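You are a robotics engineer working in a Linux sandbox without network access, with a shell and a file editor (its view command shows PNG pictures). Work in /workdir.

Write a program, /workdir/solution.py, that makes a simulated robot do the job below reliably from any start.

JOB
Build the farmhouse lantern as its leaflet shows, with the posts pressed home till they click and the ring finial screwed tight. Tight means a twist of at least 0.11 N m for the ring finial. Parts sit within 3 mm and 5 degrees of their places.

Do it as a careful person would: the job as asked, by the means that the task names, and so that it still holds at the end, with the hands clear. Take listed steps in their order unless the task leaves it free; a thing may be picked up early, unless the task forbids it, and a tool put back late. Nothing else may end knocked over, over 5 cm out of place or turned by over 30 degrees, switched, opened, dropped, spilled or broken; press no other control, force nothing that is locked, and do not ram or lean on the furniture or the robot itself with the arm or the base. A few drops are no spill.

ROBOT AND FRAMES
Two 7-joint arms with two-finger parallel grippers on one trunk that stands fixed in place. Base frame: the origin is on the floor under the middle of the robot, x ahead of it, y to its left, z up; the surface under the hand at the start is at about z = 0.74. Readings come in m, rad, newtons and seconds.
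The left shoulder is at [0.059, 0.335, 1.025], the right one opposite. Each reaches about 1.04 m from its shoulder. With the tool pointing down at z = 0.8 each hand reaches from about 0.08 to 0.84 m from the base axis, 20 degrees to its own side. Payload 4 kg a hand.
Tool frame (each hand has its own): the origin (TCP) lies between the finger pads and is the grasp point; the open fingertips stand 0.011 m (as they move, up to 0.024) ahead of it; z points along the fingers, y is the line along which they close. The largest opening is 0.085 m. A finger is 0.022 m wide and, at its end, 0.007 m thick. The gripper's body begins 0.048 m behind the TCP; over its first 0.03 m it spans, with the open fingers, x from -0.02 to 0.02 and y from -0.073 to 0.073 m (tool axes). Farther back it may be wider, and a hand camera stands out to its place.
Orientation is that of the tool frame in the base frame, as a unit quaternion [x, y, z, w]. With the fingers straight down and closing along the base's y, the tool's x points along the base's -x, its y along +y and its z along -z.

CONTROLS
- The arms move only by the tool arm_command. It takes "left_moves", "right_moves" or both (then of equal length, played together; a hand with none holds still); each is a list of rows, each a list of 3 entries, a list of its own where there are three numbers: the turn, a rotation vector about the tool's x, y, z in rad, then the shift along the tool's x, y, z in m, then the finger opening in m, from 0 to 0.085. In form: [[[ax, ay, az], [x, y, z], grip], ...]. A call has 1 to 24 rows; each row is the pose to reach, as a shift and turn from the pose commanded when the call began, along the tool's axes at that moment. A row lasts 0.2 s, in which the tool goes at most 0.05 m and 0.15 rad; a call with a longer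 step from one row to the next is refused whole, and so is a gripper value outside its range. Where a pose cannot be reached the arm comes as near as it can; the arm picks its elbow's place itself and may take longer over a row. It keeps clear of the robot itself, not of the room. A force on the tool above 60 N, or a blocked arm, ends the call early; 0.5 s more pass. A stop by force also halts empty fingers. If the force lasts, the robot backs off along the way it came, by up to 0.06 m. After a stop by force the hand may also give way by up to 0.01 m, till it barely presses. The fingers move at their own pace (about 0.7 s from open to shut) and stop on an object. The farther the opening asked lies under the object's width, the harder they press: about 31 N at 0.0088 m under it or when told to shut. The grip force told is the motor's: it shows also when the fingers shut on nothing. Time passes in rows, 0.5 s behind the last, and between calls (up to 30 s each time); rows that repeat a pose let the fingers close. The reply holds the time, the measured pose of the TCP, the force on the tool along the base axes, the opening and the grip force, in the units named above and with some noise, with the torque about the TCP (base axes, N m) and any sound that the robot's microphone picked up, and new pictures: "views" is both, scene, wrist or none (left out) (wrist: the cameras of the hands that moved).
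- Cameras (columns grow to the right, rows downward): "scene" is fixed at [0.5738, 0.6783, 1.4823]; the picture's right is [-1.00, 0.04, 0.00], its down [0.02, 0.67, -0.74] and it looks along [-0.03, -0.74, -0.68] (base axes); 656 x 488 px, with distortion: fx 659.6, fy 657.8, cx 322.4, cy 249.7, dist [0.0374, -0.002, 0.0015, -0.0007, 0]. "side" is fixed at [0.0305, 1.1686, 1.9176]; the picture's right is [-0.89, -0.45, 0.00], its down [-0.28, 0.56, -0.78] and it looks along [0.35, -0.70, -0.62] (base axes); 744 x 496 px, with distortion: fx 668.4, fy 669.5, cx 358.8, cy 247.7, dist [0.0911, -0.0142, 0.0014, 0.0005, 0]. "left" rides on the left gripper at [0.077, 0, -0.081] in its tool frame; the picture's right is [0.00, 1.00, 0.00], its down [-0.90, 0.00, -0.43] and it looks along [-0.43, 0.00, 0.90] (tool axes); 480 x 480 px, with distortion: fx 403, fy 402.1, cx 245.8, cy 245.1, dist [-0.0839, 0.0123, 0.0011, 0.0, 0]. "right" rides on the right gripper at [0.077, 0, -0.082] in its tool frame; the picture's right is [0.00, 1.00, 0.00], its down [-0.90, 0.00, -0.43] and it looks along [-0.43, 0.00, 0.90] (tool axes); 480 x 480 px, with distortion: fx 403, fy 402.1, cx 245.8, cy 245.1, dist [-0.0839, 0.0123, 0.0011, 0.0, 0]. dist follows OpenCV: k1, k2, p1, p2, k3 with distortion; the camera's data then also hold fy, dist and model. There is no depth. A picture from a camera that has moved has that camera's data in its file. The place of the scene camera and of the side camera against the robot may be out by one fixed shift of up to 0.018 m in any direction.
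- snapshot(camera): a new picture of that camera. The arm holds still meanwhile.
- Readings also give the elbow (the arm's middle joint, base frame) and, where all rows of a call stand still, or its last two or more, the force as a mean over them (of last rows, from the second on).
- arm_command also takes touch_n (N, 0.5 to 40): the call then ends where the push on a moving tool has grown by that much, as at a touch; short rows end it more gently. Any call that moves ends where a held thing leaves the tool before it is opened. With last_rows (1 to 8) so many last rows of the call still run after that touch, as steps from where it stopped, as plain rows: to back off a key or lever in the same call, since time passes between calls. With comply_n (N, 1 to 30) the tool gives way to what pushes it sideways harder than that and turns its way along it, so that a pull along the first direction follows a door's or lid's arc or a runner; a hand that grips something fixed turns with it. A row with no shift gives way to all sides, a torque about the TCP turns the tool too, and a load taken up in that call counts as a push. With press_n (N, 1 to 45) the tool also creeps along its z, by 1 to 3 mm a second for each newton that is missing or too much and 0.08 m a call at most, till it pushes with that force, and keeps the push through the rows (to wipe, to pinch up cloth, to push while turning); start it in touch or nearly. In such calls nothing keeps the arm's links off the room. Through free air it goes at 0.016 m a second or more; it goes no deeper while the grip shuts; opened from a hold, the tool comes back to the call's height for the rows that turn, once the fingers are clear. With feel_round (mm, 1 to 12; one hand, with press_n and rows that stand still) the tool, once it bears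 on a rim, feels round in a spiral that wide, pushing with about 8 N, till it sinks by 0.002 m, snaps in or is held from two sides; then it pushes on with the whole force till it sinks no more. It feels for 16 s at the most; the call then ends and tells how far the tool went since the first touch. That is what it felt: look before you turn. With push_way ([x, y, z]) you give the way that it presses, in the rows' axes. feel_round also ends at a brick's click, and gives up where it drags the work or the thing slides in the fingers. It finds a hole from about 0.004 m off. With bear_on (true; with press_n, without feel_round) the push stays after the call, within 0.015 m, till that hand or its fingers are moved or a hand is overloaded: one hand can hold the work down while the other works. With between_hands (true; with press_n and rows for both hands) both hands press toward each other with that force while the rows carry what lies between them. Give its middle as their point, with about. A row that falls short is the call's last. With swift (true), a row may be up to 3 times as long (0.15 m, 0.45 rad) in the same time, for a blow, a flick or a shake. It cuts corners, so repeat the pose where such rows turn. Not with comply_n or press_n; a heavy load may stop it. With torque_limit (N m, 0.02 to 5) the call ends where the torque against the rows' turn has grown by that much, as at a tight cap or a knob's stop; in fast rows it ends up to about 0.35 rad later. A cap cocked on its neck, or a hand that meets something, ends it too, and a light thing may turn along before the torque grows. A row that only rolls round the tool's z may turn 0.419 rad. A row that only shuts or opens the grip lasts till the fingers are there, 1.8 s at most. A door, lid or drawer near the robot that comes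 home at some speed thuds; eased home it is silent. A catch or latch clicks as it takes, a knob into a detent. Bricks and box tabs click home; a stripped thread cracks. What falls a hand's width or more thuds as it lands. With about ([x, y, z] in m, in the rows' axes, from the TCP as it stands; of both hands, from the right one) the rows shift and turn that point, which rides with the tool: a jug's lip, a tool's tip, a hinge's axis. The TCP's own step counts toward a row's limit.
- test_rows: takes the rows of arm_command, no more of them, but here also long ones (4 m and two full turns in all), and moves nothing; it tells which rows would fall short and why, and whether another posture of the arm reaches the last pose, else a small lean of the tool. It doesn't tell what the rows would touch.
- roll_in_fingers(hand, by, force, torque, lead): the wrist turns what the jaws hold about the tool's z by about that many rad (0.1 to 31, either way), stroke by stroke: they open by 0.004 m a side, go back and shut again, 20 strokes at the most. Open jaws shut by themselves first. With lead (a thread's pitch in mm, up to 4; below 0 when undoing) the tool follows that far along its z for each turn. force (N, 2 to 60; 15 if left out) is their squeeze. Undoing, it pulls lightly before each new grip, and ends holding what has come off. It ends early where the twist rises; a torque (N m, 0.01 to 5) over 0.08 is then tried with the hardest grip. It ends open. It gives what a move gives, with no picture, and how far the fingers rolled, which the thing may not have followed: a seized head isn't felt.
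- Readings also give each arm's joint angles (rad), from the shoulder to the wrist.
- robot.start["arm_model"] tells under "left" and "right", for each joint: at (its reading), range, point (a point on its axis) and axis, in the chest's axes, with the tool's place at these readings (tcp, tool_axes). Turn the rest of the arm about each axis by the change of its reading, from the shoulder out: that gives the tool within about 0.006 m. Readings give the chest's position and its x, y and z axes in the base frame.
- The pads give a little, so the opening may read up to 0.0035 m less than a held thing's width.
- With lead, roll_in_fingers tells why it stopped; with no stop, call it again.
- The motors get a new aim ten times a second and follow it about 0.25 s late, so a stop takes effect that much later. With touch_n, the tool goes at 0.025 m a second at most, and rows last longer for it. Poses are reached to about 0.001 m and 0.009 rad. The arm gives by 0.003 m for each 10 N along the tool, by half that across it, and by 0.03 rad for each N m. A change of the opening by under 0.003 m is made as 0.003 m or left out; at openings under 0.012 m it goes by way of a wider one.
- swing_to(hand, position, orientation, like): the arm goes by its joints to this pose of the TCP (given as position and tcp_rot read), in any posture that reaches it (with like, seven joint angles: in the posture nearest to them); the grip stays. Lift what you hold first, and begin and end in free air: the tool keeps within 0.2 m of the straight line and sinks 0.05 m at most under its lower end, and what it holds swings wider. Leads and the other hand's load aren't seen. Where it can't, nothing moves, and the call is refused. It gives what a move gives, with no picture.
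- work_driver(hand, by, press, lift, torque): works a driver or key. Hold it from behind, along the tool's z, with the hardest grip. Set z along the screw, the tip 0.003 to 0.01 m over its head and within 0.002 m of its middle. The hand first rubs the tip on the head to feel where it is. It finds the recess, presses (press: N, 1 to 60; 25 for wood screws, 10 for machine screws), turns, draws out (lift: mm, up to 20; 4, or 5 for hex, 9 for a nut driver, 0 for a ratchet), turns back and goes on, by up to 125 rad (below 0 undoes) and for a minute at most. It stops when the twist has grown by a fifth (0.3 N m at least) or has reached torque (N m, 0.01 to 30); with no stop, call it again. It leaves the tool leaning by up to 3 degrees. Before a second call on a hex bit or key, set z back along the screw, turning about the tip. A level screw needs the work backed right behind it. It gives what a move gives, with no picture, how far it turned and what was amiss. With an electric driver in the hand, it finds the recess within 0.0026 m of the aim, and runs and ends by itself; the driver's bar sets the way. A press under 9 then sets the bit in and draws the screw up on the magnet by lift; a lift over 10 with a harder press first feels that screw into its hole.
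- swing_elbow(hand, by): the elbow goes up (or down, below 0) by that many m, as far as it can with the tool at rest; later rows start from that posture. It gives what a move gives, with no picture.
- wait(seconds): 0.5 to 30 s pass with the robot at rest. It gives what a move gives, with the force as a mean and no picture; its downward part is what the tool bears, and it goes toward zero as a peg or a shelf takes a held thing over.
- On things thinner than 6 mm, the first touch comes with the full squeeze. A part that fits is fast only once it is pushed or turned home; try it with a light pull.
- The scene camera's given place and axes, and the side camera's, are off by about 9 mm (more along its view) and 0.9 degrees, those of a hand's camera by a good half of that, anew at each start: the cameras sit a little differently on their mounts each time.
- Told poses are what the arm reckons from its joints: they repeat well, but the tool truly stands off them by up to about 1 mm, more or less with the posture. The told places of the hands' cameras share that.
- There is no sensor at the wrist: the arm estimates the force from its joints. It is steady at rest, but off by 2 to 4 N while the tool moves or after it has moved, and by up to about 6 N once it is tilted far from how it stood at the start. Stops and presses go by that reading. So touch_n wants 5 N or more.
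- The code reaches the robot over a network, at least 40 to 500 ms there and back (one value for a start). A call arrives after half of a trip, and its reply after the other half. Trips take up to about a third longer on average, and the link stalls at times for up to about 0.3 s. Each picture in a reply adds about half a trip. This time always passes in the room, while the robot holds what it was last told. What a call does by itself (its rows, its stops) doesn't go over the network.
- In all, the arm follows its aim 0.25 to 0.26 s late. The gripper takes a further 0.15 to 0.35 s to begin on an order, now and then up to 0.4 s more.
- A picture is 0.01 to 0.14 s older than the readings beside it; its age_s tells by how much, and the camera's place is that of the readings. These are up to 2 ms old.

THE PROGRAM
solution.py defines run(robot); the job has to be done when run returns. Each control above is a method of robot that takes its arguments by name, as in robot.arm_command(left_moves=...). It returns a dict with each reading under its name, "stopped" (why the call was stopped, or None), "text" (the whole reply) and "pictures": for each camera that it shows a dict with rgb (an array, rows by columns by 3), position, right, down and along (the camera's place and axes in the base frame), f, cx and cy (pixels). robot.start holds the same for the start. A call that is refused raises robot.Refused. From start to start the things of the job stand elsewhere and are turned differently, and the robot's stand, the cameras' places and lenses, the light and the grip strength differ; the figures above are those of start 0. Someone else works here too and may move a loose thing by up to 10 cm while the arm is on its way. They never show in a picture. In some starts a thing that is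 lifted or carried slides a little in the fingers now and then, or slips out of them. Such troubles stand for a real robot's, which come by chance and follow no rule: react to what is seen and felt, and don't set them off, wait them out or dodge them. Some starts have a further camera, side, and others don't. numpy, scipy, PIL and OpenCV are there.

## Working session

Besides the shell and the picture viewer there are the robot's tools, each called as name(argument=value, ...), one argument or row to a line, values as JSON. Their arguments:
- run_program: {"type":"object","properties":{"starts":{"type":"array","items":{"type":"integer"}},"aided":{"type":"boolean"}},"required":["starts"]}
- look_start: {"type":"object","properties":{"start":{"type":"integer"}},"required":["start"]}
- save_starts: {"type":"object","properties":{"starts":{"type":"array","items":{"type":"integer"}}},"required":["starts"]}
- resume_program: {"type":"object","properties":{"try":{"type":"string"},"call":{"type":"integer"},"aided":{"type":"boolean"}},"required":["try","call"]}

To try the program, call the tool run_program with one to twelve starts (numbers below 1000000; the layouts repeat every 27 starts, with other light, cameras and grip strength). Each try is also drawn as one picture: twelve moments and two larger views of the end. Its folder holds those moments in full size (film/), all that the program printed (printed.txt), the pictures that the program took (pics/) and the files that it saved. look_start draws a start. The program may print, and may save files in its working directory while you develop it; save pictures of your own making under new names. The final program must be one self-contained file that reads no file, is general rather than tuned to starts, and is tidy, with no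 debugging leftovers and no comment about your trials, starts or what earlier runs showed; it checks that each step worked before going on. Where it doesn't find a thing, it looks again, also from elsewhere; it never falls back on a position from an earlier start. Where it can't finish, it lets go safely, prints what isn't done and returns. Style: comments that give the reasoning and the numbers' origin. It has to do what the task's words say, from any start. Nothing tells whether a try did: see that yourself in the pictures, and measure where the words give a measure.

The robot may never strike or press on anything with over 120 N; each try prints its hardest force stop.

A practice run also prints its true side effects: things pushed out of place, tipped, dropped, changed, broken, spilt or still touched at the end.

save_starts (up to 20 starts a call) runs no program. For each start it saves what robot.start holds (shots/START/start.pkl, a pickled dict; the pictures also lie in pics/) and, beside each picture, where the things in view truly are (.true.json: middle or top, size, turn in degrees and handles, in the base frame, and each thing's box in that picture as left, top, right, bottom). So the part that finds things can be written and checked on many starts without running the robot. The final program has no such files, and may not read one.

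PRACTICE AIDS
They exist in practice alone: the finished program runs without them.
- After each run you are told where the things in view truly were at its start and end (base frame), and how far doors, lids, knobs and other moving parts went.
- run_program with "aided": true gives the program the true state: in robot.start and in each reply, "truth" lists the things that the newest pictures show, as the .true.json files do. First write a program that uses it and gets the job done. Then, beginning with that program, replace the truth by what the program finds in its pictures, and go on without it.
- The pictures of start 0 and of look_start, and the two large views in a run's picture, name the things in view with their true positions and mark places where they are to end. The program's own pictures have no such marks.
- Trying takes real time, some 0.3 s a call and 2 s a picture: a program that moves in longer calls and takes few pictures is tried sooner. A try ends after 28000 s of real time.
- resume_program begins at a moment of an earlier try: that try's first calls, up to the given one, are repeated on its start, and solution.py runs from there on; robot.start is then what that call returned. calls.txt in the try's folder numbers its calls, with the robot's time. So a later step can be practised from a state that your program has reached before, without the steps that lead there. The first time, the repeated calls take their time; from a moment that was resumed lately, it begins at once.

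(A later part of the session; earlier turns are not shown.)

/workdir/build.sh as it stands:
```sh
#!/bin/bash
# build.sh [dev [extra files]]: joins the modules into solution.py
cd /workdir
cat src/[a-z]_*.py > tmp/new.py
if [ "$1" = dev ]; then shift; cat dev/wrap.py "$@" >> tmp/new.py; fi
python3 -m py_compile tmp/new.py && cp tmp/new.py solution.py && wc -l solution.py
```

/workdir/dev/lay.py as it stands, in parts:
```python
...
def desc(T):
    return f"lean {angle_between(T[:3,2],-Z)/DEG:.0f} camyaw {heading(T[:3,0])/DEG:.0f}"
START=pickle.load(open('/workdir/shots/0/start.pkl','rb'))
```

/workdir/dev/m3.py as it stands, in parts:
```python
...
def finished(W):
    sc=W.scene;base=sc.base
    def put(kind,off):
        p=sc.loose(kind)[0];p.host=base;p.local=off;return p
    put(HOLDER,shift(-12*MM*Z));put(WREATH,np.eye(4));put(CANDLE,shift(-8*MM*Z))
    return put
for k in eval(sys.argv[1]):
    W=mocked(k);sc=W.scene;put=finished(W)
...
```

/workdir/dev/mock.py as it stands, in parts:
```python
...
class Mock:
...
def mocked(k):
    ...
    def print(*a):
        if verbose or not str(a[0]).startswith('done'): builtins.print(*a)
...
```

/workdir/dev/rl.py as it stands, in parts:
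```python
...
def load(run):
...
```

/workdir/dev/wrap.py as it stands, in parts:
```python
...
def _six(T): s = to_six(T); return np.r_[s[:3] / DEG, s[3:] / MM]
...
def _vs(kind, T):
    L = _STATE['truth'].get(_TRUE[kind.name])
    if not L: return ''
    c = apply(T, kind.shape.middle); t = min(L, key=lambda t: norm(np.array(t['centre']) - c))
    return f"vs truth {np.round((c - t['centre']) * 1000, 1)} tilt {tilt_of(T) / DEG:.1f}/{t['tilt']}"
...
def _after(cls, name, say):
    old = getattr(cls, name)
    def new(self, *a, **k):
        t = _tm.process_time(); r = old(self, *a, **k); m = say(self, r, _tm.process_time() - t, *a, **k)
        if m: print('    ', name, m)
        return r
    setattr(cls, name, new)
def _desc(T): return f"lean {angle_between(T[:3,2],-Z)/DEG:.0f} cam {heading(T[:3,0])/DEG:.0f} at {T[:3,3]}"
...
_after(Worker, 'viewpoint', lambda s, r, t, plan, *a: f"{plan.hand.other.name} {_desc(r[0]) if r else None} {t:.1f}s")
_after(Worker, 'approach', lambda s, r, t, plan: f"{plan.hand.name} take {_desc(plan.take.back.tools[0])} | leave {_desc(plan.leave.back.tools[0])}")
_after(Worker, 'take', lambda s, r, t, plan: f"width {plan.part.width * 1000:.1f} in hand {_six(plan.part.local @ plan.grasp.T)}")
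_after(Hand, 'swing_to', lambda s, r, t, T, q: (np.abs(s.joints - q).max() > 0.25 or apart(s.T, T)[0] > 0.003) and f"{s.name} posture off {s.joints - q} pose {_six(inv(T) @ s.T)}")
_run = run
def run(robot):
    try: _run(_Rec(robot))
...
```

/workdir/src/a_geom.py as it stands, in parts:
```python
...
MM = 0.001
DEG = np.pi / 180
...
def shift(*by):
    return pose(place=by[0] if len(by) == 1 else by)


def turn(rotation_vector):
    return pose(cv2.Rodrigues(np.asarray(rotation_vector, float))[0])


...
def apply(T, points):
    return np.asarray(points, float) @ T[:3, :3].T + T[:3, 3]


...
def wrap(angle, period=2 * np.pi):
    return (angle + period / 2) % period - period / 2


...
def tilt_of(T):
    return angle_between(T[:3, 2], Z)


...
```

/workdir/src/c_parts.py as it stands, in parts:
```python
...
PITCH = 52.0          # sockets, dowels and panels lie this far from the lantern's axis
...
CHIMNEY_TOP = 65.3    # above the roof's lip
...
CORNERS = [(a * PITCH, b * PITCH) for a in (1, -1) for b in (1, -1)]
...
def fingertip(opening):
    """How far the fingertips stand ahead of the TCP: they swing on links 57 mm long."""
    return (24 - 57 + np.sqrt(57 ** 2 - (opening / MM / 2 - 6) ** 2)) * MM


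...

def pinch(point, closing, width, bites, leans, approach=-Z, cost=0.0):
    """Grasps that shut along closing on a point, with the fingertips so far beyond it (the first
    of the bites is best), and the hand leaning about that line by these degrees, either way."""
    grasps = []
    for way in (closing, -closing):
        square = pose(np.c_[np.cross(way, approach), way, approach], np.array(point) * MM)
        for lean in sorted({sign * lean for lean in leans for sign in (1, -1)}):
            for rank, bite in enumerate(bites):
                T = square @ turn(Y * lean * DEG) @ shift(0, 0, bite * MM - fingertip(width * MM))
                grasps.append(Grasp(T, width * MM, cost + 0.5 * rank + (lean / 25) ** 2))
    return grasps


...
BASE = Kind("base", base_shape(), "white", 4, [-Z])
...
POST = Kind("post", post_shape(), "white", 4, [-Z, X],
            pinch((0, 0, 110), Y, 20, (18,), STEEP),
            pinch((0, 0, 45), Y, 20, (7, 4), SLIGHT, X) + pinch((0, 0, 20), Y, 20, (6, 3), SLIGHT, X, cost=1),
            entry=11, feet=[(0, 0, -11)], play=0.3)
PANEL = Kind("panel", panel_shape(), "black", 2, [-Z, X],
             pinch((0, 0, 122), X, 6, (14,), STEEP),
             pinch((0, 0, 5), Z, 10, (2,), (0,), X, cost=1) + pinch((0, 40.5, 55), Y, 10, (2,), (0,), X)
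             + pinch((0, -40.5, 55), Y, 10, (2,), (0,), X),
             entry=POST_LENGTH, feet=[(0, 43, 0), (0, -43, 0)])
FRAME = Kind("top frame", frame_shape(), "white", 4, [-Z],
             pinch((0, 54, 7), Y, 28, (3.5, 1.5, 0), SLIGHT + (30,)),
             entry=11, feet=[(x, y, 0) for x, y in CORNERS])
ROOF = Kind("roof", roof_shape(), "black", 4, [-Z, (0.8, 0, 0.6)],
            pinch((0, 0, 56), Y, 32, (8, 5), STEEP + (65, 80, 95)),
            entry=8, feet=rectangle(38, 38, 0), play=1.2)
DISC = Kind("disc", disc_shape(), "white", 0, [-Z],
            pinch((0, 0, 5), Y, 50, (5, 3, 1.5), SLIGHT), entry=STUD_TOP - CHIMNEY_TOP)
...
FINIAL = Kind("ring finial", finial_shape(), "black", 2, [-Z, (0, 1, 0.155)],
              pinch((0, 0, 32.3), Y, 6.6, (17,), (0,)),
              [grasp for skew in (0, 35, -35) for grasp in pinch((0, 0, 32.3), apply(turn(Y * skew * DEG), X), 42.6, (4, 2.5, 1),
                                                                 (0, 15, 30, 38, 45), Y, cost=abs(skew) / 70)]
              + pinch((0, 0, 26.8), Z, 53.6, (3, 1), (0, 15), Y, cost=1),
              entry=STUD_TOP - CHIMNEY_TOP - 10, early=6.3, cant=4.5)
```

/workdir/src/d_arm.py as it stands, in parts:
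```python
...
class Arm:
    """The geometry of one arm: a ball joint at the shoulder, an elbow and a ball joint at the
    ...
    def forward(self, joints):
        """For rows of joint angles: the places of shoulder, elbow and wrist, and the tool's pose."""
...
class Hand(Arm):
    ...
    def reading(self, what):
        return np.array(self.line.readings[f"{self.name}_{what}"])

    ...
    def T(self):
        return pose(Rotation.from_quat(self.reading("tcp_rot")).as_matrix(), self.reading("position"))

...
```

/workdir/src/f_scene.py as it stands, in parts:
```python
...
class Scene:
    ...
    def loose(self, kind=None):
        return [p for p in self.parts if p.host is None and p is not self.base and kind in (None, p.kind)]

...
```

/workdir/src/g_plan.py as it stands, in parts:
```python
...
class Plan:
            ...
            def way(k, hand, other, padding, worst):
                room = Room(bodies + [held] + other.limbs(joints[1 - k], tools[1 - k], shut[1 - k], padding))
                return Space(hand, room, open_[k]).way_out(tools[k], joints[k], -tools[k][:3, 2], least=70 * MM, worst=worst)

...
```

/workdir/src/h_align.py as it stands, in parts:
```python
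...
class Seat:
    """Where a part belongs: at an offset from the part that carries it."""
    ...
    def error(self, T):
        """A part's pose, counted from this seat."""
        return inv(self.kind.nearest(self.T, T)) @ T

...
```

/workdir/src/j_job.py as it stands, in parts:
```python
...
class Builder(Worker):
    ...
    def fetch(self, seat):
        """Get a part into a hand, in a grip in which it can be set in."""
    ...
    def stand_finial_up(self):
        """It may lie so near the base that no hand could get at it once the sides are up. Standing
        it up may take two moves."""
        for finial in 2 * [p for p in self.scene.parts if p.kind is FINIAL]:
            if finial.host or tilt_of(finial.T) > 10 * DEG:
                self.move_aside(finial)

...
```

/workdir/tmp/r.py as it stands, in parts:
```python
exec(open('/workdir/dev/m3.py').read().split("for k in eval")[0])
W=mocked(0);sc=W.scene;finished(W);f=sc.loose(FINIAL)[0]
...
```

```bash
cd /workdir; python3 - <<'E'
def sub(f,a,b,n=1):
    s=open(f).read();assert s.count(a)>=1,(f,a);open(f,'w').write(s.replace(a,b) if n==0 else s.replace(a,b,n))
f='src/c_parts.py'
sub(f,'''def pinch(point, closing, width, bites, leans, approach=-Z, cost=0.0):
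    """Grasps that shut along closing on a point, with the fingertips so far beyond it (the first
    of the bites is best), and the hand leaning about that line by these degrees, either way."""''','''def pinch(point, closing, width, bites, leans, approach=-Z, cost=0.0, corner=0.0):
    """Grasps that shut along closing on a point, with the fingertips so far beyond it (the first
    of the bites is best), and the hand leaning about that line by these degrees, either way.
    With corner, a leaning pad has the point that far toward its lower side, to spare the board."""''')
sub(f,"shift(0, 0, bite * MM - fingertip(width * MM))","shift(np.sign(lean) * corner * MM, 0, bite * MM - fingertip(width * MM))")
sub(f,'''              [grasp for skew in (0, 35, -35) for grasp in pinch((0, 0, 32.3), apply(turn(Y * skew * DEG), X), 42.6, (4, 2.5, 1),
                                                                 (0, 15, 30, 38, 45), Y, cost=abs(skew) / 70)]
''','''              [grasp for skew in (0, 30, -30) for grasp in pinch((0, 0, 32.3), apply(turn(Y * skew * DEG), X), 42.6, (3.5, 2),
                                                                 (0, 15, 22, 30, 38), Y, cost=abs(skew) / 30, corner=7.5)]
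''')
E
cat > dev/m4.py <<'E'
exec(open('/workdir/dev/m3.py').read().split("for k in eval")[0])
for k in eval(sys.argv[1]):
    t=time.time();W=mocked(k);sc=W.scene;put=finished(W);f=sc.loose(FINIAL)[0];log=[]
    old=W.take
    def take(plan): log.append(f"{plan.hand.name} {desc(plan.take.back.tools[0])} -> {desc(plan.leave.back.tools[0])} at {plan.leave.T[:2,3].round(2)} tilt {tilt_of(plan.leave.T)/DEG:.0f}");old(plan)
    W.take=take
    try: W.stand_finial_up()
    except Mishap as e: log.append(str(e))
    for x,y in CORNERS: put(POST,shift(x*MM,y*MM,0))
    for side in (0,-90,90,180): put(PANEL,turn(side*DEG*Z)@shift(PITCH*MM*X))
    put(FRAME,shift(0,0,.13));roof=put(ROOF,shift(0,0,.134));put(DISC,shift(0,0,.134+CHIMNEY_TOP*MM))
    seat=Seat(FINIAL,roof,shift((CHIMNEY_TOP+10)*MM*Z));log.append('||')
    try: p=W.fetch(seat);log.append('OK')
    except Mishap as e: log.append('FAIL '+str(e))
    print(k,' ; '.join(log),round(time.time()-t))
E
export OMP_NUM_THREADS=1; (python3 dev/m4.py "range(0,27,2)" > tmp/m0.txt 2>&1 &) ; python3 dev/m4.py "range(1,27,2)" > tmp/m1.txt 2>&1; sleep 15; cat tmp/m0.txt tmp/m1.txt | sed 's/camyaw/c/g;s/lean/l/g'
```

```text
0 right l 30 c 67 -> l 68 c -0 at [ 0.76 -0.26] tilt 0 ; || ; right l 0 c 90 -> l 0 c 0 at [ 0.66 -0.06] tilt 0 ; OK 3
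2 right l 31 c 122 -> l 68 c -0 at [ 0.75 -0.33] tilt 0 ; || ; right l 0 c -90 -> l 0 c -0 at [ 0.61 -0.12] tilt 0 ; OK 2
4 right l 31 c -102 -> l 68 c -30 at [ 0.72 -0.32] tilt 0 ; || ; right l 0 c 60 -> l 0 c -0 at [ 0.66 -0.06] tilt 0 ; OK 3
6 right l 31 c -141 -> l 68 c -0 at [ 0.67 -0.19] tilt 0 ; || ; right l 0 c 90 -> l 0 c -0 at [ 0.61 -0.02] tilt 0 ; OK 3
8 right l 6 c -108 -> l 6 c 30 at [ 0.7  -0.25] tilt 99 ; right l 31 c -150 -> l 68 c -0 at [ 0.8 -0.3] tilt 0 ; || ; right l 3 c 90 -> l 0 c -0 at [ 0.66 -0.06] tilt 0 ; OK 5
10 right l 31 c -93 -> l 68 c -30 at [ 0.65 -0.29] tilt 0 ; || ; right l 0 c 60 -> l 0 c -0 at [ 0.61 -0.02] tilt 0 ; OK 3
12 left l 9 c -24 -> l 9 c 180 at [ 0.63 -0.17] tilt 99 ; right l 31 c 180 -> l 68 c -0 at [ 0.76 -0.19] tilt 0 ; || ; right l 0 c 90 -> l 4 c -0 at [ 0.66 -0.02] tilt 0 ; OK 5
14 right l 31 c -4 -> l 68 c -0 at [ 0.7  -0.24] tilt 0 ; || ; right l 0 c 90 -> l 0 c -0 at [ 0.66 -0.06] tilt 0 ; OK 3
16 || ; left l 0 c -93 -> l 2 c 0 at [0.66 0.04] tilt 0 ; OK 1
Traceback (most recent call last):
  File "/workdir/dev/m4.py", line 13, in <module>
    try: p=W.fetch(seat);log.append('OK')
           ~~~~~~~^^^^^^
  File "/workdir/src/j_job.py", line 102, in fetch
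    self.hand_over(*plans, seat)
    ~~~~~~~~~~~~~~^^^^^^^^^^^^^^
  File "/workdir/src/i_work.py", line 222, in hand_over
    self.take(first)
    ~~~~~~~~~^^^^^^^
  File "/workdir/dev/m4.py", line 5, in take
    def take(plan): log.append(f"{plan.hand.name} {desc(plan.take.back.tools[0])} -> {desc(plan.leave.back.tools[0])} at {plan.leave.T[:2,3].round(2)} tilt {tilt_of(plan.leave.T)/DEG:.0f}");old(plan)
                                                                                           ^^^^^^^^^^^^^^^^^^^^^
AttributeError: 'NoneType' object has no attribute 'tools'
1 right l 31 c -50 -> l 68 c -0 at [ 0.7  -0.25] tilt 0 ; || ; right l 0 c 90 -> l 4 c -0 at [ 0.66 -0.02] tilt 0 ; OK 2
3 right l 6 c 31 -> l 6 c -0 at [ 0.62 -0.19] tilt 99 ; right l 39 c -0 -> l 60 c 120 at [ 0.51 -0.17] tilt 0 ; || ; right l 0 c 30 -> l 0 c -0 at [ 0.61 -0.02] tilt 0 ; OK 4
5 right l 31 c -106 -> l 68 c 30 at [ 0.62 -0.27] tilt 0 ; || ; right l 0 c -60 -> l 4 c -0 at [ 0.66 -0.02] tilt 0 ; OK 3
7 right l 31 c -61 -> l 68 c -0 at [ 0.71 -0.42] tilt 0 ; || ; right l 0 c -90 -> l 0 c -0 at [ 0.61 -0.16] tilt 0 ; OK 2
9 right l 31 c -57 -> l 68 c -30 at [ 0.65 -0.19] tilt 0 ; || ; right l 0 c 60 -> l 0 c -0 at [ 0.61 -0.02] tilt 0 ; OK 3
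11 right l 31 c 179 -> l 68 c -30 at [ 0.69 -0.25] tilt 0 ; || ; right l 0 c 60 -> l 0 c -0 at [ 0.61 -0.02] tilt 0 ; OK 3
13 right l 31 c -56 -> l 68 c 30 at [ 0.64 -0.26] tilt 0 ; || ; right l 0 c -60 -> l 0 c -0 at [ 0.66 -0.06] tilt 0 ; OK 2
15 right l 31 c -21 -> l 68 c 30 at [ 0.66 -0.28] tilt 0 ; || ; right l 0 c -60 -> l 0 c -0 at [ 0.66 -0.06] tilt 0 ; OK 2
17 right l 31 c 67 -> l 68 c -0 at [ 0.71 -0.29] tilt 0 ; || ; right l 0 c 90 -> l 0 c -0 at [ 0.61 -0.12] tilt 0 ; OK 3
19 left l 6 c 14 -> l 6 c -150 at [ 0.57 -0.15] tilt 99 ; right l 31 c -150 -> l 68 c -0 at [ 0.71 -0.14] tilt 0 ; || ; right l 0 c 90 -> l 1 c -0 at [0.61 0.04] tilt 0 ; OK 6
21 || ; right l 0 c 90 -> l 0 c -0 at [ 0.61 -0.02] tilt 0 ; OK 1
23 right l 31 c 71 -> l 68 c 30 at [ 0.68 -0.24] tilt 0 ; || ; right l 0 c -60 -> l 0 c -0 at [ 0.66 -0.06] tilt 0 ; OK 3
25 right l 31 c 67 -> l 68 c -60 at [ 0.61 -0.35] tilt 0 ; || ; right l 0 c 30 -> l 0 c 0 at [ 0.61 -0.12] tilt 0 ; OK 3
```

```bash
cd /workdir; python3 - <<'E'
def sub(f,a,b,n=1):
    s=open(f).read();assert s.count(a)>=1,(f,a);open(f,'w').write(s.replace(a,b) if n==0 else s.replace(a,b,n))
f='dev/wrap.py'
sub(f,"leave {_desc(plan.leave.back.tools[0])}\")","leave {_desc(plan.leave.T @ plan.grasp.T)}\")")
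sub(f,"_run = run\n",'''_after(Worker, 'gauge_free', lambda s, r, t, p, seat, v: f"{p.kind.name} {r} error {_six(seat.error(p.T))} {_vs(p.kind, p.T)}")
_after(Worker, 'reach_in', lambda s, r, t, *a: f"{r.name} {_desc(r.T)}")
_after(Worker, 'move_aside', lambda s, r, t, p: f"{p.kind.name} to {p.T[:3, 3]} {_vs(p.kind, p.T)}")
_after(Scene, 'follow_lantern', lambda s, r, t, v: f"{r} {_vs(BASE, s.base.T)} {t:.1f}s")
_after(Hand, 'roll', lambda s, r, t, a, step, **k: f"{a / DEG:.0f} {k or ''} -> {r} at {s.rolled / DEG:.0f} z {s.T[2, 3] * 1000:.1f} F {s.reading('force')} M {s.reading('moment')} open {s.opening * 1000:.1f}")
_after(Hand, 'press', lambda s, r, t, f, **k: f"{f} at {s.T[:3, 3] * 1000} F {s.reading('force')} M {s.reading('moment')}")
_run = run
''')
E
./build.sh dev; OMP_NUM_THREADS=1 python3 dev/mock.py "[18]"
```

```text
2486 solution.py
standing the finial up: the ring finial can't be put on a bare spot
The finial stays where it is for now.
layout 18 t 826 swings 75 short rows 0  cpu 30
```

run_program(
  starts=[109,124,126,120,116,115,133,111],
  aided=true,
)

```text
start 109: the program ran to its end; ended at 1262 s after 614 calls; force stops 0; side effects: none; picture: runs/021_start109/film.png
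truly, at the start (base frame, m): candle holder middle [0.571, -0.225, 0.762], turned 105.0 degrees; boxwood candle ring middle [0.68, -0.205, 0.757], turned -90.0 degrees; pillar candle middle [0.8, -0.019, 0.788], turned -154.0 degrees; cross panel middle [0.575, 0.305, 0.813], turned -90.0 degrees; cross panel middle [0.64, 0.305, 0.813], turned -90.0 degrees; cross panel middle [0.705, 0.305, 0.813], turned -90.0 degrees; cross panel middle [0.77, 0.305, 0.813], turned -90.0 degrees; top frame middle [0.828, -0.343, 0.758], turned -24.0 degrees; lantern roof middle [0.582, -0.399, 0.79], turned -127.0 degrees; roof disc middle [0.555, 0.103, 0.762], turned -90.0 degrees; corner post middle [0.575, 0.175, 0.83], turned -90.0 degrees; corner post middle [0.64, 0.175, 0.83], turned -90.0 degrees; corner post middle [0.705, 0.175, 0.83], turned -90.0 degrees; corner post middle [0.77, 0.175, 0.83], turned -90.0 degrees; ring finial middle [0.504, -0.137, 0.752], turned -140.0 degrees; lantern base middle [0.66, -0.015, 0.761], turned -90.0 degrees
truly, at the end (base frame, m): candle holder middle [0.659, -0.013, 0.774], turned 124.0 degrees; boxwood candle ring middle [0.658, -0.012, 0.781], turned -60.0 degrees; pillar candle middle [0.658, -0.013, 0.804], turned -170.0 degrees; cross panel middle [0.712, -0.014, 0.837], turned -90.0 degrees; cross panel middle [0.659, 0.038, 0.837], turned 0.0 degrees; cross panel middle [0.66, -0.067, 0.837], turned 0.0 degrees; cross panel middle [0.607, -0.014, 0.837], turned -90.0 degrees; top frame middle [0.659, -0.014, 0.909], turned 0.0 degrees; lantern roof middle [0.608, -0.01, 0.957], turned -148.0 degrees; roof disc middle [0.608, -0.009, 0.986], turned -89.0 degrees; corner post middle [0.608, 0.038, 0.838], turned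 -90.0 degrees; corner post middle [0.608, -0.066, 0.838], turned -90.0 degrees; corner post middle [0.712, 0.038, 0.838], turned -90.0 degrees; corner post middle [0.712, -0.066, 0.838], turned -90.0 degrees; ring finial middle [0.608, -0.01, 1.024], turned 169.0 degrees
mishaps 9 | [613 1245s] Not done: ring finial, and the steps after it.

start 124: the program ran to its end; ended at 695 s after 336 calls; force stops 0; side effects: none; picture: runs/021_start124/film.png
truly, at the start (base frame, m): candle holder middle [0.508, -0.075, 0.76], turned -124.0 degrees; boxwood candle ring middle [0.68, -0.1, 0.757], turned 170.0 degrees; pillar candle middle [0.799, -0.02, 0.788], turned 132.0 degrees; cross panel middle [0.575, 0.355, 0.813], turned -90.0 degrees; cross panel middle [0.64, 0.355, 0.813], turned -90.0 degrees; cross panel middle [0.705, 0.355, 0.813], turned -90.0 degrees; cross panel middle [0.77, 0.355, 0.813], turned -90.0 degrees; top frame middle [0.815, -0.319, 0.759], turned -59.0 degrees; lantern roof middle [0.534, -0.291, 0.79], turned -180.0 degrees; roof disc middle [0.555, 0.153, 0.762], turned -90.0 degrees; corner post middle [0.575, 0.225, 0.83], turned -90.0 degrees; corner post middle [0.64, 0.225, 0.83], turned -90.0 degrees; corner post middle [0.705, 0.225, 0.83], turned -90.0 degrees; corner post middle [0.77, 0.225, 0.83], turned -90.0 degrees; ring finial middle [0.538, 0.225, 0.776], turned 87.0 degrees; lantern base middle [0.66, 0.035, 0.761], turned -90.0 degrees
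truly, at the end (base frame, m): candle holder middle [0.66, 0.034, 0.774], turned 124.0 degrees; boxwood candle ring middle [0.66, 0.035, 0.781], turned -160.0 degrees; pillar candle middle [0.661, 0.034, 0.804], turned 117.0 degrees; cross panel middle [0.394, 0.419, 0.785], turned -75.0 degrees; cross panel middle [0.64, 0.355, 0.813], turned -90.0 degrees; cross panel middle [0.705, 0.355, 0.813], turned -90.0 degrees; cross panel middle [0.77, 0.355, 0.813], turned -90.0 degrees; top frame middle [0.815, -0.319, 0.759], turned -59.0 degrees; lantern roof middle [0.534, -0.291, 0.79], turned -180.0 degrees; roof disc middle [0.555, 0.153, 0.762], turned -90.0 degrees; corner post middle [0.712, 0.087, 0.838], turned -89.0 degrees; corner post middle [0.608, 0.087, 0.838], turned -90.0 degrees; corner post middle [0.712, -0.017, 0.838], turned -90.0 degrees; corner post middle [0.608, -0.017, 0.838], turned -90.0 degrees; ring finial middle [0.538, 0.225, 0.776], turned 87.0 degrees
mishaps 10 | [332 683s]      arm_command left stopped in row 12 (left hand): the force on the to  F [0.2, -2.2, 0

start 126: the program ran to its end; ended at 1745 s after 756 calls; force stops 0; side effects: none; picture: runs/021_start126/film.png
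truly, at the start (base frame, m): candle holder middle [0.547, -0.273, 0.762], turned -10.0 degrees; boxwood candle ring middle [0.654, -0.203, 0.757], turned -92.0 degrees; pillar candle middle [0.74, -0.255, 0.788], turned -90.0 degrees; cross panel middle [0.525, 0.255, 0.813], turned -90.0 degrees; cross panel middle [0.59, 0.255, 0.813], turned -90.0 degrees; cross panel middle [0.655, 0.255, 0.813], turned -90.0 degrees; cross panel middle [0.72, 0.255, 0.813], turned -90.0 degrees; top frame middle [0.762, -0.423, 0.76], turned -40.0 degrees; lantern roof middle [0.577, -0.468, 0.79], turned -163.0 degrees; roof disc middle [0.505, 0.053, 0.762], turned -90.0 degrees; corner post middle [0.525, 0.125, 0.83], turned -90.0 degrees; corner post middle [0.59, 0.125, 0.83], turned -90.0 degrees; corner post middle [0.655, 0.125, 0.83], turned -90.0 degrees; corner post middle [0.72, 0.125, 0.83], turned -90.0 degrees; ring finial middle [0.467, 0.127, 0.756], turned 4.0 degrees; lantern base middle [0.61, -0.065, 0.761], turned -90.0 degrees
truly, at the end (base frame, m): candle holder middle [0.611, -0.066, 0.774], turned 9.0 degrees; boxwood candle ring middle [0.61, -0.066, 0.781], turned -92.0 degrees; pillar candle middle [0.612, -0.066, 0.804], turned -71.0 degrees; cross panel middle [0.558, -0.066, 0.837], turned -90.0 degrees; cross panel middle [0.609, -0.014, 0.837], turned 0.0 degrees; cross panel middle [0.61, -0.117, 0.837], turned 0.0 degrees; cross panel middle [0.662, -0.066, 0.837], turned -90.0 degrees; top frame middle [0.61, -0.065, 0.909], turned 0.0 degrees; lantern roof middle [0.61, -0.065, 0.949], turned 180.0 degrees; roof disc middle [0.61, -0.066, 0.978], turned -119.0 degrees; corner post middle [0.558, -0.013, 0.838], turned -90.0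 degrees; corner post middle [0.662, -0.013, 0.838], turned -90.0 degrees; corner post middle [0.558, -0.117, 0.838], turned -90.0 degrees; corner post middle [0.662, -0.117, 0.838], turned -90.0 degrees; ring finial middle [0.75, 0.036, 0.756], turned 114.0 degrees
mishaps 20 | [754 1733s] Not done: ring finial, and the steps after it.

start 120: the program ran to its end; ended at 652 s after 234 calls; force stops 0; side effects: none; picture: runs/021_start120/film.png
truly, at the start (base frame, m): candle holder middle [0.51, -0.081, 0.761], turned -102.0 degrees; boxwood candle ring middle [0.673, -0.154, 0.757], turned -173.0 degrees; pillar candle middle [0.77, -0.129, 0.788], turned -85.0 degrees; cross panel middle [0.575, 0.305, 0.813], turned -90.0 degrees; cross panel middle [0.64, 0.305, 0.813], turned -90.0 degrees; cross panel middle [0.705, 0.305, 0.813], turned -90.0 degrees; cross panel middle [0.77, 0.305, 0.813], turned -90.0 degrees; top frame middle [0.734, -0.42, 0.759], turned 82.0 degrees; lantern roof middle [0.54, -0.313, 0.79], turned 54.0 degrees; roof disc middle [0.555, 0.103, 0.762], turned -90.0 degrees; corner post middle [0.575, 0.175, 0.83], turned -90.0 degrees; corner post middle [0.64, 0.175, 0.83], turned -90.0 degrees; corner post middle [0.705, 0.175, 0.83], turned -90.0 degrees; corner post middle [0.77, 0.175, 0.83], turned -90.0 degrees; ring finial middle [0.646, 0.107, 0.756], turned -114.0 degrees; lantern base middle [0.66, -0.015, 0.761], turned -90.0 degrees
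truly, at the end (base frame, m): candle holder middle [0.661, -0.015, 0.774], turned -62.0 degrees; boxwood candle ring middle [0.659, -0.017, 0.781], turned -173.0 degrees; pillar candle middle [0.661, -0.015, 0.804], turned -69.0 degrees; cross panel middle [0.575, 0.305, 0.813], turned -90.0 degrees; cross panel middle [0.64, 0.305, 0.813], turned -90.0 degrees; cross panel middle [0.705, 0.305, 0.813], turned -90.0 degrees; cross panel middle [0.77, 0.305, 0.813], turned -90.0 degrees; top frame middle [0.734, -0.42, 0.759], turned 82.0 degrees; lantern roof middle [0.54, -0.313, 0.79], turned 54.0 degrees; roof disc middle [0.555, 0.103, 0.762], turned -90.0 degrees; corner post middle [0.575, 0.175, 0.83], turned -90.0 degrees; corner post middle [0.64, 0.175, 0.83], turned -90.0 degrees; corner post middle [0.705, 0.175, 0.83], turned -90.0 degrees; corner post middle [0.77, 0.175, 0.83], turned -90.0 degrees; ring finial middle [0.354, 0.413, 0.747], turned -70.0 degrees
mishaps 13 | [227 626s] putting down: swing_to was refused: it found no way there; nothing moved

start 116: the program ran to its end; ended at 884 s after 460 calls; force stops 0; side effects: none; picture: runs/021_start116/film.png
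truly, at the start (base frame, m): candle holder middle [0.534, -0.291, 0.762], turned -114.0 degrees; boxwood candle ring middle [0.742, -0.256, 0.757], turned 116.0 degrees; pillar candle middle [0.802, -0.103, 0.788], turned -150.0 degrees; cross panel middle [0.575, 0.255, 0.813], turned -90.0 degrees; cross panel middle [0.64, 0.255, 0.813], turned -90.0 degrees; cross panel middle [0.705, 0.255, 0.813], turned -90.0 degrees; cross panel middle [0.77, 0.255, 0.813], turned -90.0 degrees; top frame middle [0.795, -0.441, 0.759], turned -16.0 degrees; lantern roof middle [0.595, -0.42, 0.79], turned 144.0 degrees; roof disc middle [0.555, 0.053, 0.762], turned -90.0 degrees; corner post middle [0.575, 0.125, 0.83], turned -90.0 degrees; corner post middle [0.64, 0.125, 0.83], turned -90.0 degrees; corner post middle [0.705, 0.125, 0.83], turned -90.0 degrees; corner post middle [0.77, 0.125, 0.83], turned -90.0 degrees; ring finial middle [0.59, -0.18, 0.756], turned -18.0 degrees; lantern base middle [0.66, -0.065, 0.761], turned -90.0 degrees
truly, at the end (base frame, m): candle holder middle [0.66, -0.065, 0.774], turned -87.0 degrees; boxwood candle ring middle [0.66, -0.067, 0.781], turned 130.0 degrees; pillar candle middle [0.66, -0.065, 0.804], turned -135.0 degrees; cross panel middle [0.575, 0.255, 0.813], turned -90.0 degrees; cross panel middle [0.64, 0.255, 0.813], turned -90.0 degrees; cross panel middle [0.705, 0.255, 0.813], turned -90.0 degrees; cross panel middle [0.77, 0.255, 0.813], turned -90.0 degrees; top frame middle [0.796, -0.441, 0.759], turned -16.0 degrees; lantern roof middle [0.595, -0.42, 0.79], turned 144.0 degrees; roof disc middle [0.555, 0.053, 0.762], turned -90.0 degrees; corner post middle [0.608, -0.013, 0.838], turned -89.0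 degrees; corner post middle [0.712, -0.013, 0.838], turned -90.0 degrees; corner post middle [0.445, 0.429, 0.75], turned -81.0 degrees; corner post middle [0.712, -0.117, 0.838], turned -90.0 degrees; ring finial middle [0.781, -0.286, 0.776], turned 90.0 degrees
mishaps 10 | [457 878s]      arm_command left stopped in row 10 (left hand): the force on the to  F [0.0, -0.5, 1

start 115: the program ran to its end; ended at 1140 s after 588 calls; force stops 1, the hardest at 77 N; side effects: none; picture: runs/021_start115/film.png
truly, at the start (base frame, m): candle holder middle [0.454, -0.371, 0.759], turned -148.0 degrees; boxwood candle ring middle [0.636, -0.309, 0.757], turned -96.0 degrees; pillar candle middle [0.743, -0.237, 0.788], turned -134.0 degrees; cross panel middle [0.525, 0.155, 0.813], turned -90.0 degrees; cross panel middle [0.59, 0.155, 0.813], turned -90.0 degrees; cross panel middle [0.655, 0.155, 0.813], turned -90.0 degrees; cross panel middle [0.72, 0.155, 0.813], turned -90.0 degrees; top frame middle [0.718, -0.586, 0.759], turned -26.0 degrees; lantern roof middle [0.531, -0.598, 0.789], turned 115.0 degrees; roof disc middle [0.505, -0.047, 0.762], turned -90.0 degrees; corner post middle [0.525, 0.025, 0.83], turned -90.0 degrees; corner post middle [0.59, 0.025, 0.83], turned -90.0 degrees; corner post middle [0.655, 0.025, 0.83], turned -90.0 degrees; corner post middle [0.72, 0.025, 0.83], turned -90.0 degrees; ring finial middle [0.532, -0.367, 0.756], turned -151.0 degrees; lantern base middle [0.61, -0.165, 0.761], turned -90.0 degrees
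truly, at the end (base frame, m): candle holder middle [0.61, -0.164, 0.774], turned -43.0 degrees; boxwood candle ring middle [0.61, -0.166, 0.781], turned 40.0 degrees; pillar candle middle [0.609, -0.164, 0.804], turned -45.0 degrees; cross panel middle [0.564, -0.139, 0.837], turned 61.0 degrees; cross panel middle [0.635, -0.119, 0.837], turned -29.0 degrees; cross panel middle [0.655, -0.19, 0.837], turned 61.0 degrees; cross panel middle [0.584, -0.21, 0.837], turned 151.0 degrees; top frame middle [0.61, -0.164, 0.909], turned 152.0 degrees; lantern roof middle [0.558, -0.394, 0.79], turned 93.0 degrees; roof disc middle [0.557, -0.394, 0.82], turned -103.0 degrees; corner post middle [0.589, -0.094, 0.838], turned 61.0 degrees; corner post middle [0.63, -0.235, 0.838], turned 61.0 degrees; corner post middle [0.68, -0.144, 0.838], turned -29.0 degrees; corner post middle [0.539, -0.185, 0.838], turned 61.0 degrees; ring finial middle [0.558, -0.394, 0.857], turned -1.0 degrees
mishaps 11 | [585 1133s]      arm_command right stopped in row 2 (right hand): the force on the to  F [-3.6, -1.5

start 133: the program ran to its end; ended at 943 s after 451 calls; force stops 0; side effects: none; picture: runs/021_start133/film.png
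truly, at the start (base frame, m): candle holder middle [0.52, -0.305, 0.762], turned -90.0 degrees; boxwood candle ring middle [0.643, -0.253, 0.757], turned -96.0 degrees; pillar candle middle [0.749, -0.128, 0.788], turned -152.0 degrees; cross panel middle [0.525, 0.205, 0.813], turned -90.0 degrees; cross panel middle [0.59, 0.205, 0.813], turned -90.0 degrees; cross panel middle [0.655, 0.205, 0.813], turned -90.0 degrees; cross panel middle [0.72, 0.205, 0.813], turned -90.0 degrees; top frame middle [0.713, -0.501, 0.76], turned -14.0 degrees; lantern roof middle [0.477, -0.437, 0.79], turned -157.0 degrees; roof disc middle [0.505, 0.003, 0.762], turned -90.0 degrees; corner post middle [0.525, 0.075, 0.83], turned -90.0 degrees; corner post middle [0.59, 0.075, 0.83], turned -90.0 degrees; corner post middle [0.655, 0.075, 0.83], turned -90.0 degrees; corner post middle [0.72, 0.075, 0.83], turned -90.0 degrees; ring finial middle [0.71, -0.375, 0.76], turned -23.0 degrees; lantern base middle [0.61, -0.115, 0.761], turned -90.0 degrees
truly, at the end (base frame, m): candle holder middle [0.609, -0.116, 0.774], turned -76.0 degrees; boxwood candle ring middle [0.61, -0.116, 0.781], turned -84.0 degrees; pillar candle middle [0.609, -0.116, 0.804], turned -153.0 degrees; cross panel middle [0.661, -0.117, 0.837], turned -91.0 degrees; cross panel middle [0.59, 0.205, 0.813], turned -90.0 degrees; cross panel middle [0.655, 0.205, 0.813], turned -90.0 degrees; cross panel middle [0.608, -0.168, 0.837], turned -1.0 degrees; top frame middle [0.714, -0.501, 0.76], turned -14.0 degrees; lantern roof middle [0.477, -0.437, 0.79], turned -157.0 degrees; roof disc middle [0.505, 0.003, 0.762], turned -90.0 degrees; corner post middle [0.558, -0.063, 0.838], turned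 -91.0 degrees; corner post middle [0.557, -0.167, 0.838], turned -91.0 degrees; corner post middle [0.662, -0.065, 0.838], turned -91.0 degrees; corner post middle [0.661, -0.169, 0.838], turned -91.0 degrees; ring finial middle [0.609, -0.355, 0.776], turned 32.0 degrees
mishaps 8 | [449 933s] Not done: panel 3, and the steps after it.

start 111: the program ran to its end; ended at 1527 s after 714 calls; force stops 1, the hardest at 78 N; side effects: none; picture: runs/021_start111/film.png
truly, at the start (base frame, m): candle holder middle [0.534, -0.233, 0.762], turned 167.0 degrees; boxwood candle ring middle [0.63, -0.205, 0.757], turned -90.0 degrees; pillar candle middle [0.742, -0.148, 0.788], turned -173.0 degrees; cross panel middle [0.525, 0.305, 0.813], turned -90.0 degrees; cross panel middle [0.59, 0.305, 0.813], turned -90.0 degrees; cross panel middle [0.655, 0.305, 0.813], turned -90.0 degrees; cross panel middle [0.72, 0.305, 0.813], turned -90.0 degrees; top frame middle [0.68, -0.389, 0.76], turned 6.0 degrees; lantern roof middle [0.45, -0.355, 0.788], turned -78.0 degrees; roof disc middle [0.505, 0.103, 0.762], turned -90.0 degrees; corner post middle [0.525, 0.175, 0.83], turned -90.0 degrees; corner post middle [0.59, 0.175, 0.83], turned -90.0 degrees; corner post middle [0.655, 0.175, 0.83], turned -90.0 degrees; corner post middle [0.72, 0.175, 0.83], turned -90.0 degrees; ring finial middle [0.572, -0.315, 0.756], turned 121.0 degrees; lantern base middle [0.61, -0.015, 0.761], turned -90.0 degrees
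truly, at the end (base frame, m): candle holder middle [0.604, -0.02, 0.774], turned -105.0 degrees; boxwood candle ring middle [0.605, -0.02, 0.781], turned -1.0 degrees; pillar candle middle [0.604, -0.021, 0.804], turned -86.0 degrees; cross panel middle [0.621, 0.03, 0.837], turned 163.0 degrees; cross panel middle [0.555, -0.004, 0.837], turned 72.0 degrees; cross panel middle [0.588, -0.069, 0.837], turned -18.0 degrees; cross panel middle [0.654, -0.036, 0.837], turned 72.0 degrees; top frame middle [0.604, -0.02, 0.909], turned 73.0 degrees; lantern roof middle [0.57, -0.263, 0.79], turned -144.0 degrees; roof disc middle [0.57, -0.263, 0.82], turned 100.0 degrees; corner post middle [0.539, -0.054, 0.838], turned -18.0 degrees; corner post middle [0.57, 0.046, 0.838], turned -17.0 degrees; corner post middle [0.638, -0.085, 0.838], turned -17.0 degrees; corner post middle [0.67, 0.014, 0.838], turned -18.0 degrees; ring finial middle [0.57, -0.263, 0.857], turned 27.0 degrees
mishaps 12 | [711 1520s]      arm_command right stopped in row 3 (right hand): the force on the to  F [-2.1, 0.5,
```

```bash
cd /workdir; for s in 109 124 126 120 116 115 133 111; do echo == $s; grep -v '     ' runs/021_start$s/log.txt | grep -v 'done: ' | cut -c1-170; done
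```

```text
== 109
[173 305s] pressing post 1 home: the post doesn't click
[522 913s] ring finial: the ring finial met something over its seat
[548 982s] ring finial: the finial has missed the stud
[583 1085s] ring finial: the finial has come off the stud
[589 1107s] ring finial: the lantern is not to be seen
[595 1141s] ring finial: the lantern is not to be seen
[601 1176s] ring finial: the lantern is not to be seen
[607 1210s] ring finial: the lantern is not to be seen
[613 1245s] ring finial: the lantern is not to be seen
== 124
[150 283s] pressing post 1 home: the post doesn't click
[281 513s] panel 1: swing_to was refused: it found no way there; nothing moved
[288 534s] panel 1: swing_to was refused: it found no way there; nothing moved
[295 558s] panel 1: swing_to was refused: it found no way there; nothing moved
[303 590s] panel 1: the panel can't be put on a bare spot
[309 605s] panel 1: swing_to was refused: it found no way there; nothing moved
[316 629s] panel 1: swing_to was refused: it found no way there; nothing moved
[324 660s] panel 1: the panel can't be put on a bare spot
[327 664s] panel 1: swing_to was refused: it found no way there; nothing moved
[329 669s] putting down: the panel can't be put on a bare spot
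== 126
[104 214s] standing the finial up: the ring finial can't be put on a bare spot
[120 262s] standing the finial up: the fingers met something on the way to the ring finial
[141 326s] standing the finial up: the fingers met something on the way to the ring finial
[141 326s] The finial stays where it is for now.
[176 380s] pressing post 1 home: the post doesn't click
[228 502s] pressing post 2 home: the post doesn't click
[239 537s] pressing post 2 home: the post doesn't click
[250 573s] pressing post 2 home: the post doesn't click
[261 609s] pressing post 2 home: the post doesn't click
[272 645s] pressing post 2 home: the post doesn't click
[283 681s] pressing post 2 home: the post doesn't click
[294 716s] pressing post 2 home: the post doesn't click
[630 1330s] ring finial: the fingers met something on the way to the ring finial
[651 1401s] ring finial: the fingers met something on the way to the ring finial
[670 1466s] ring finial: the fingers met something on the way to the ring finial
[693 1535s] ring finial: the fingers didn't shut on the ring finial
[727 1629s] ring finial: the ring finial can't be put on a bare spot
[736 1664s] ring finial: the ring finial can't be put on a bare spot
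[745 1699s] ring finial: the ring finial can't be put on a bare spot
[754 1733s] ring finial: the ring finial can't be put on a bare spot
== 120
[127 293s] standing the finial up: swing_to was refused: it found no way there; nothing moved
[139 333s] standing the finial up: swing_to was refused: it found no way there; nothing moved
[149 367s] standing the finial up: swing_to was refused: it found no way there; nothing moved
[149 367s] The finial stays where it is for now.
[153 377s] post 1: swing_to was refused: it found no way there; nothing moved
[163 411s] post 1: swing_to was refused: it found no way there; nothing moved
[173 446s] post 1: swing_to was refused: it found no way there; nothing moved
[183 480s] post 1: swing_to was refused: it found no way there; nothing moved
[193 514s] post 1: swing_to was refused: it found no way there; nothing moved
[203 548s] post 1: swing_to was refused: it found no way there; nothing moved
[213 582s] post 1: swing_to was refused: it found no way there; nothing moved
[223 617s] post 1: swing_to was refused: it found no way there; nothing moved
[227 626s] putting down: swing_to was refused: it found no way there; nothing moved
== 116
[60 151s] wreath: the wreath is no longer where it was
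[320 558s] post 4: the post doesn't go in
[388 669s] post 4: the post doesn't go in
[391 676s] post 4: stopped (left hand): the held thing left the tool; the commanded pose is now the measured one
[412 733s] post 4: swing_to was refused: it found no way there; nothing moved
[422 766s] post 4: swing_to was refused: it found no way there; nothing moved
[432 799s] post 4: swing_to was refused: it found no way there; nothing moved
[442 832s] post 4: swing_to was refused: it found no way there; nothing moved
[452 866s] post 4: swing_to was refused: it found no way there; nothing moved
[456 874s] putting down: swing_to was refused: it found no way there; nothing moved
== 115
[154 281s] pressing post 1 home: the post doesn't click
[282 492s] panel 1: swing_to was refused: it found no way there; nothing moved
[535 926s] ring finial: the lantern is no longer where it was
[543 952s] ring finial: the lantern is not to be seen
[549 977s] ring finial: the lantern is not to be seen
[555 1003s] ring finial: the lantern is not to be seen
[561 1029s] ring finial: the lantern is not to be seen
[567 1055s] ring finial: the lantern is not to be seen
[573 1081s] ring finial: the lantern is not to be seen
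[579 1108s] ring finial: the lantern is not to be seen
[584 1132s] putting down: stopped (right hand): the force on the tool passed its limit at 77 N (the readings are from after the stop); the commanded pose is now the measu
== 133
[385 704s] panel 3: the panel can't be put on a bare spot
[395 737s] panel 3: the panel can't be put on a bare spot
[404 770s] panel 3: the panel can't be put on a bare spot
[413 802s] panel 3: the panel can't be put on a bare spot
[422 835s] panel 3: the panel can't be put on a bare spot
[431 868s] panel 3: the panel can't be put on a bare spot
[440 901s] panel 3: the panel can't be put on a bare spot
[449 933s] panel 3: the panel can't be put on a bare spot
== 111
[136 285s] standing the finial up: stopped in row 4 (right hand): the held thing left the tool; the commanded pose is now the measured one
[156 340s] standing the finial up: the fingers didn't shut on the ring finial
[391 750s] panel 1: the panel doesn't go in
[661 1277s] ring finial: the lantern is no longer where it was
[669 1307s] ring finial: the lantern is not to be seen
[675 1338s] ring finial: the lantern is not to be seen
[681 1369s] ring finial: the lantern is not to be seen
[687 1400s] ring finial: the lantern is not to be seen
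[693 1432s] ring finial: the lantern is not to be seen
[699 1463s] ring finial: the lantern is not to be seen
[705 1494s] ring finial: the lantern is not to be seen
[710 1519s] putting down: stopped (right hand): the force on the tool passed its limit at 78 N (the readings are from after the stop); the commanded pose is now the measu
```

```bash
cd /workdir; cat dev/rl.py; cat > tmp/r.py <<'E'
exec(open('/workdir/dev/lay.py').read())
np.set_printoptions(precision=2,suppress=True,linewidth=200)
class R: start=START
arms={n:Arm(START,n) for n in ('left','right')}
import glob
rows=[]
for run in sorted(glob.glob('runs/02[01]*')):
    L=pickle.load(open(run+'/log.pkl','rb'));last=L[0][2];seen=set()
    for i,(name,kw,r) in enumerate(L):
        if name=='swing_to':
            h=kw['hand'];q0=np.array(last[h+'_joint angles']);q1=np.array(kw['like']);o='left' if h=='right' else 'right'
            if isinstance(r,str):
                key=(tuple(q0.round(1)),tuple(q1.round(1)))
                if key not in seen:
                    seen.add(key);pl,tl=arms[h].forward(np.linspace(q0,q1,20));p=tl[:,:3,3]
                    print(run[-12:],i,h,'from',q0,'to',q1,'\n    p',p[0],p[10],p[-1],desc(tl[0]),'>',desc(tl[-1]),'other',last[o+'_position'],r[:60])
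        if not isinstance(r,str) and 'left_position' in r: last=r
E
python3 tmp/r.py
```

```text
import pickle,sys,numpy as np,cv2
def load(run):
    L=pickle.load(open(f'/workdir/runs/{run}/log.pkl','rb'))
    import glob
    files={c:iter(sorted(glob.glob(f'/workdir/runs/{run}/pics/*_{c}.png'),key=lambda f:int(f.split('/')[-1].split('_')[0]))) for c in ('left','right','scene','side')}
    for i,(n,kw,r) in enumerate(L):
        if isinstance(r,dict):
            for c,p in r['pictures'].items():
                p['rgb']=cv2.imread(next(files[c]))[...,::-1].copy()
    return L
if __name__=='__main__':
    L=pickle.load(open(f'/workdir/runs/{sys.argv[1]}/log.pkl','rb'))
    for i in range(int(sys.argv[2]),min(len(L),int(sys.argv[3])+1)):
        n,kw,r=L[i]
        if isinstance(r,str): print(i,n,'REFUSED',r);continue
        if n=='snapshot': print(i,n,kw['camera']);continue
        h=kw.get('hand') or ('left' if 'left_moves' in kw else 'right');rows=kw.get(h+'_moves')
        print(i,n[:5],h[0],len(rows) if rows else '',np.round(np.array(rows[-1][1])*1000,1) if rows else '',np.round(np.degrees(rows[-1][0]),1) if rows else '',{k:v for k,v in kw.items() if k in('touch_n','press_n','torque_limit')} or '',r['t'],r[h+'_position'],r[h+'_tcp_rot'],'F',r[h+'_force'],'M',r[h+'_moment'],r[h+'_opening'],'STOP' if r['stopped'] else '')
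021_start115 282 left from [-0.25 -0.13  0.01  1.82  0.    1.28  0.  ] to [-0.25 -0.63  0.01  2.42  0.    1.28  0.  ] 
    p [0.36 0.41 1.1 ] [0.24 0.38 1.05] [0.14 0.35 0.99] lean 10 camyaw 15 > lean 4 camyaw 15 other [0.5245, 0.1452, 0.9519] it found no way there; nothing moved
021_start116 412 left from [-0.24  0.61  0.01  1.93  0.01  0.72  0.09] to [ 0.04 -0.03  0.01  2.29  0.42  0.01  0.35] 
    p [0.43 0.43 0.8 ] [0.5  0.4  0.91] [0.53 0.32 1.04] lean 7 camyaw 9 > lean 50 camyaw -58 other [0.3601, -0.4097, 1.0997] it found no way there; nothing moved
021_start116 422 left from [-0.24  0.61  0.01  1.93  0.01  0.72  0.09] to [ 0.11  0.36  0.2   1.84  1.39 -0.34  0.18] 
    p [0.43 0.43 0.8 ] [0.65 0.46 0.93] [0.72 0.28 1.07] lean 7 camyaw 9 > lean 59 camyaw -101 other [0.3595, -0.4099, 1.1001] it found no way there; nothing moved
021_start120 127 left from [ 0.63  0.82 -0.14  0.62  0.16  1.47  0.14] to [ 0.64  0.77  0.2   0.75  1.41  0.03 -0.03] 
    p [ 0.61 -0.09  1.05] [ 0.85 -0.04  1.23] [ 0.84 -0.14  1.36] lean 14 camyaw -49 > lean 93 camyaw -117 other [0.3601, -0.4099, 1.0997] it found no way there; nothing moved
021_start120 139 left from [-0.25 -0.13  0.02  1.82  0.    1.28  0.01] to [ 0.06  0.07  0.19  1.66  1.37 -0.03  0.13] 
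    p [0.36 0.41 1.1 ] [0.57 0.54 1.24] [0.7  0.4  1.35] lean 10 camyaw 15 > lean 81 camyaw -84 other [0.3596, -0.4103, 1.0996] it found no way there; nothing moved
021_start120 163 left from [-0.25 -0.13  0.02  1.82  0.    1.28  0.01] to [ 0.02  0.39 -0.22  1.15 -1.31 -0.06 -0.21] 
    p [0.36 0.41 1.1 ] [0.69 0.23 1.29] [0.83 0.21 1.45] lean 10 camyaw 15 > lean 93 camyaw 81 other [0.36, -0.41, 1.1002] it found no way there; nothing moved
021_start124 281 left from [-0.26 -0.13  0.01  1.82 -0.    1.28  0.01] to [ 0.14  0.98  0.    0.42 -0.69  1.62 -1.79] 
    p [0.36 0.41 1.1 ] [0.61 0.25 1.13] [0.71 0.04 1.08] lean 10 camyaw 15 > lean 40 camyaw 90 other [0.5953, -0.0575, 0.99] it found no way there; nothing moved
021_start124 327 right from [ 1.14  0.83  0.03  0.84  0.85  1.56 -1.69] to [-0.26 -0.13  0.    1.82  0.    1.28 -0.  ] 
    p [0.53 0.11 1.08] [ 0.53 -0.26  1.11] [ 0.36 -0.41  1.1 ] lean 50 camyaw -30 > lean 10 camyaw -15 other [0.3603, 0.4098, 1.0996] it found no way there; nothing moved
```

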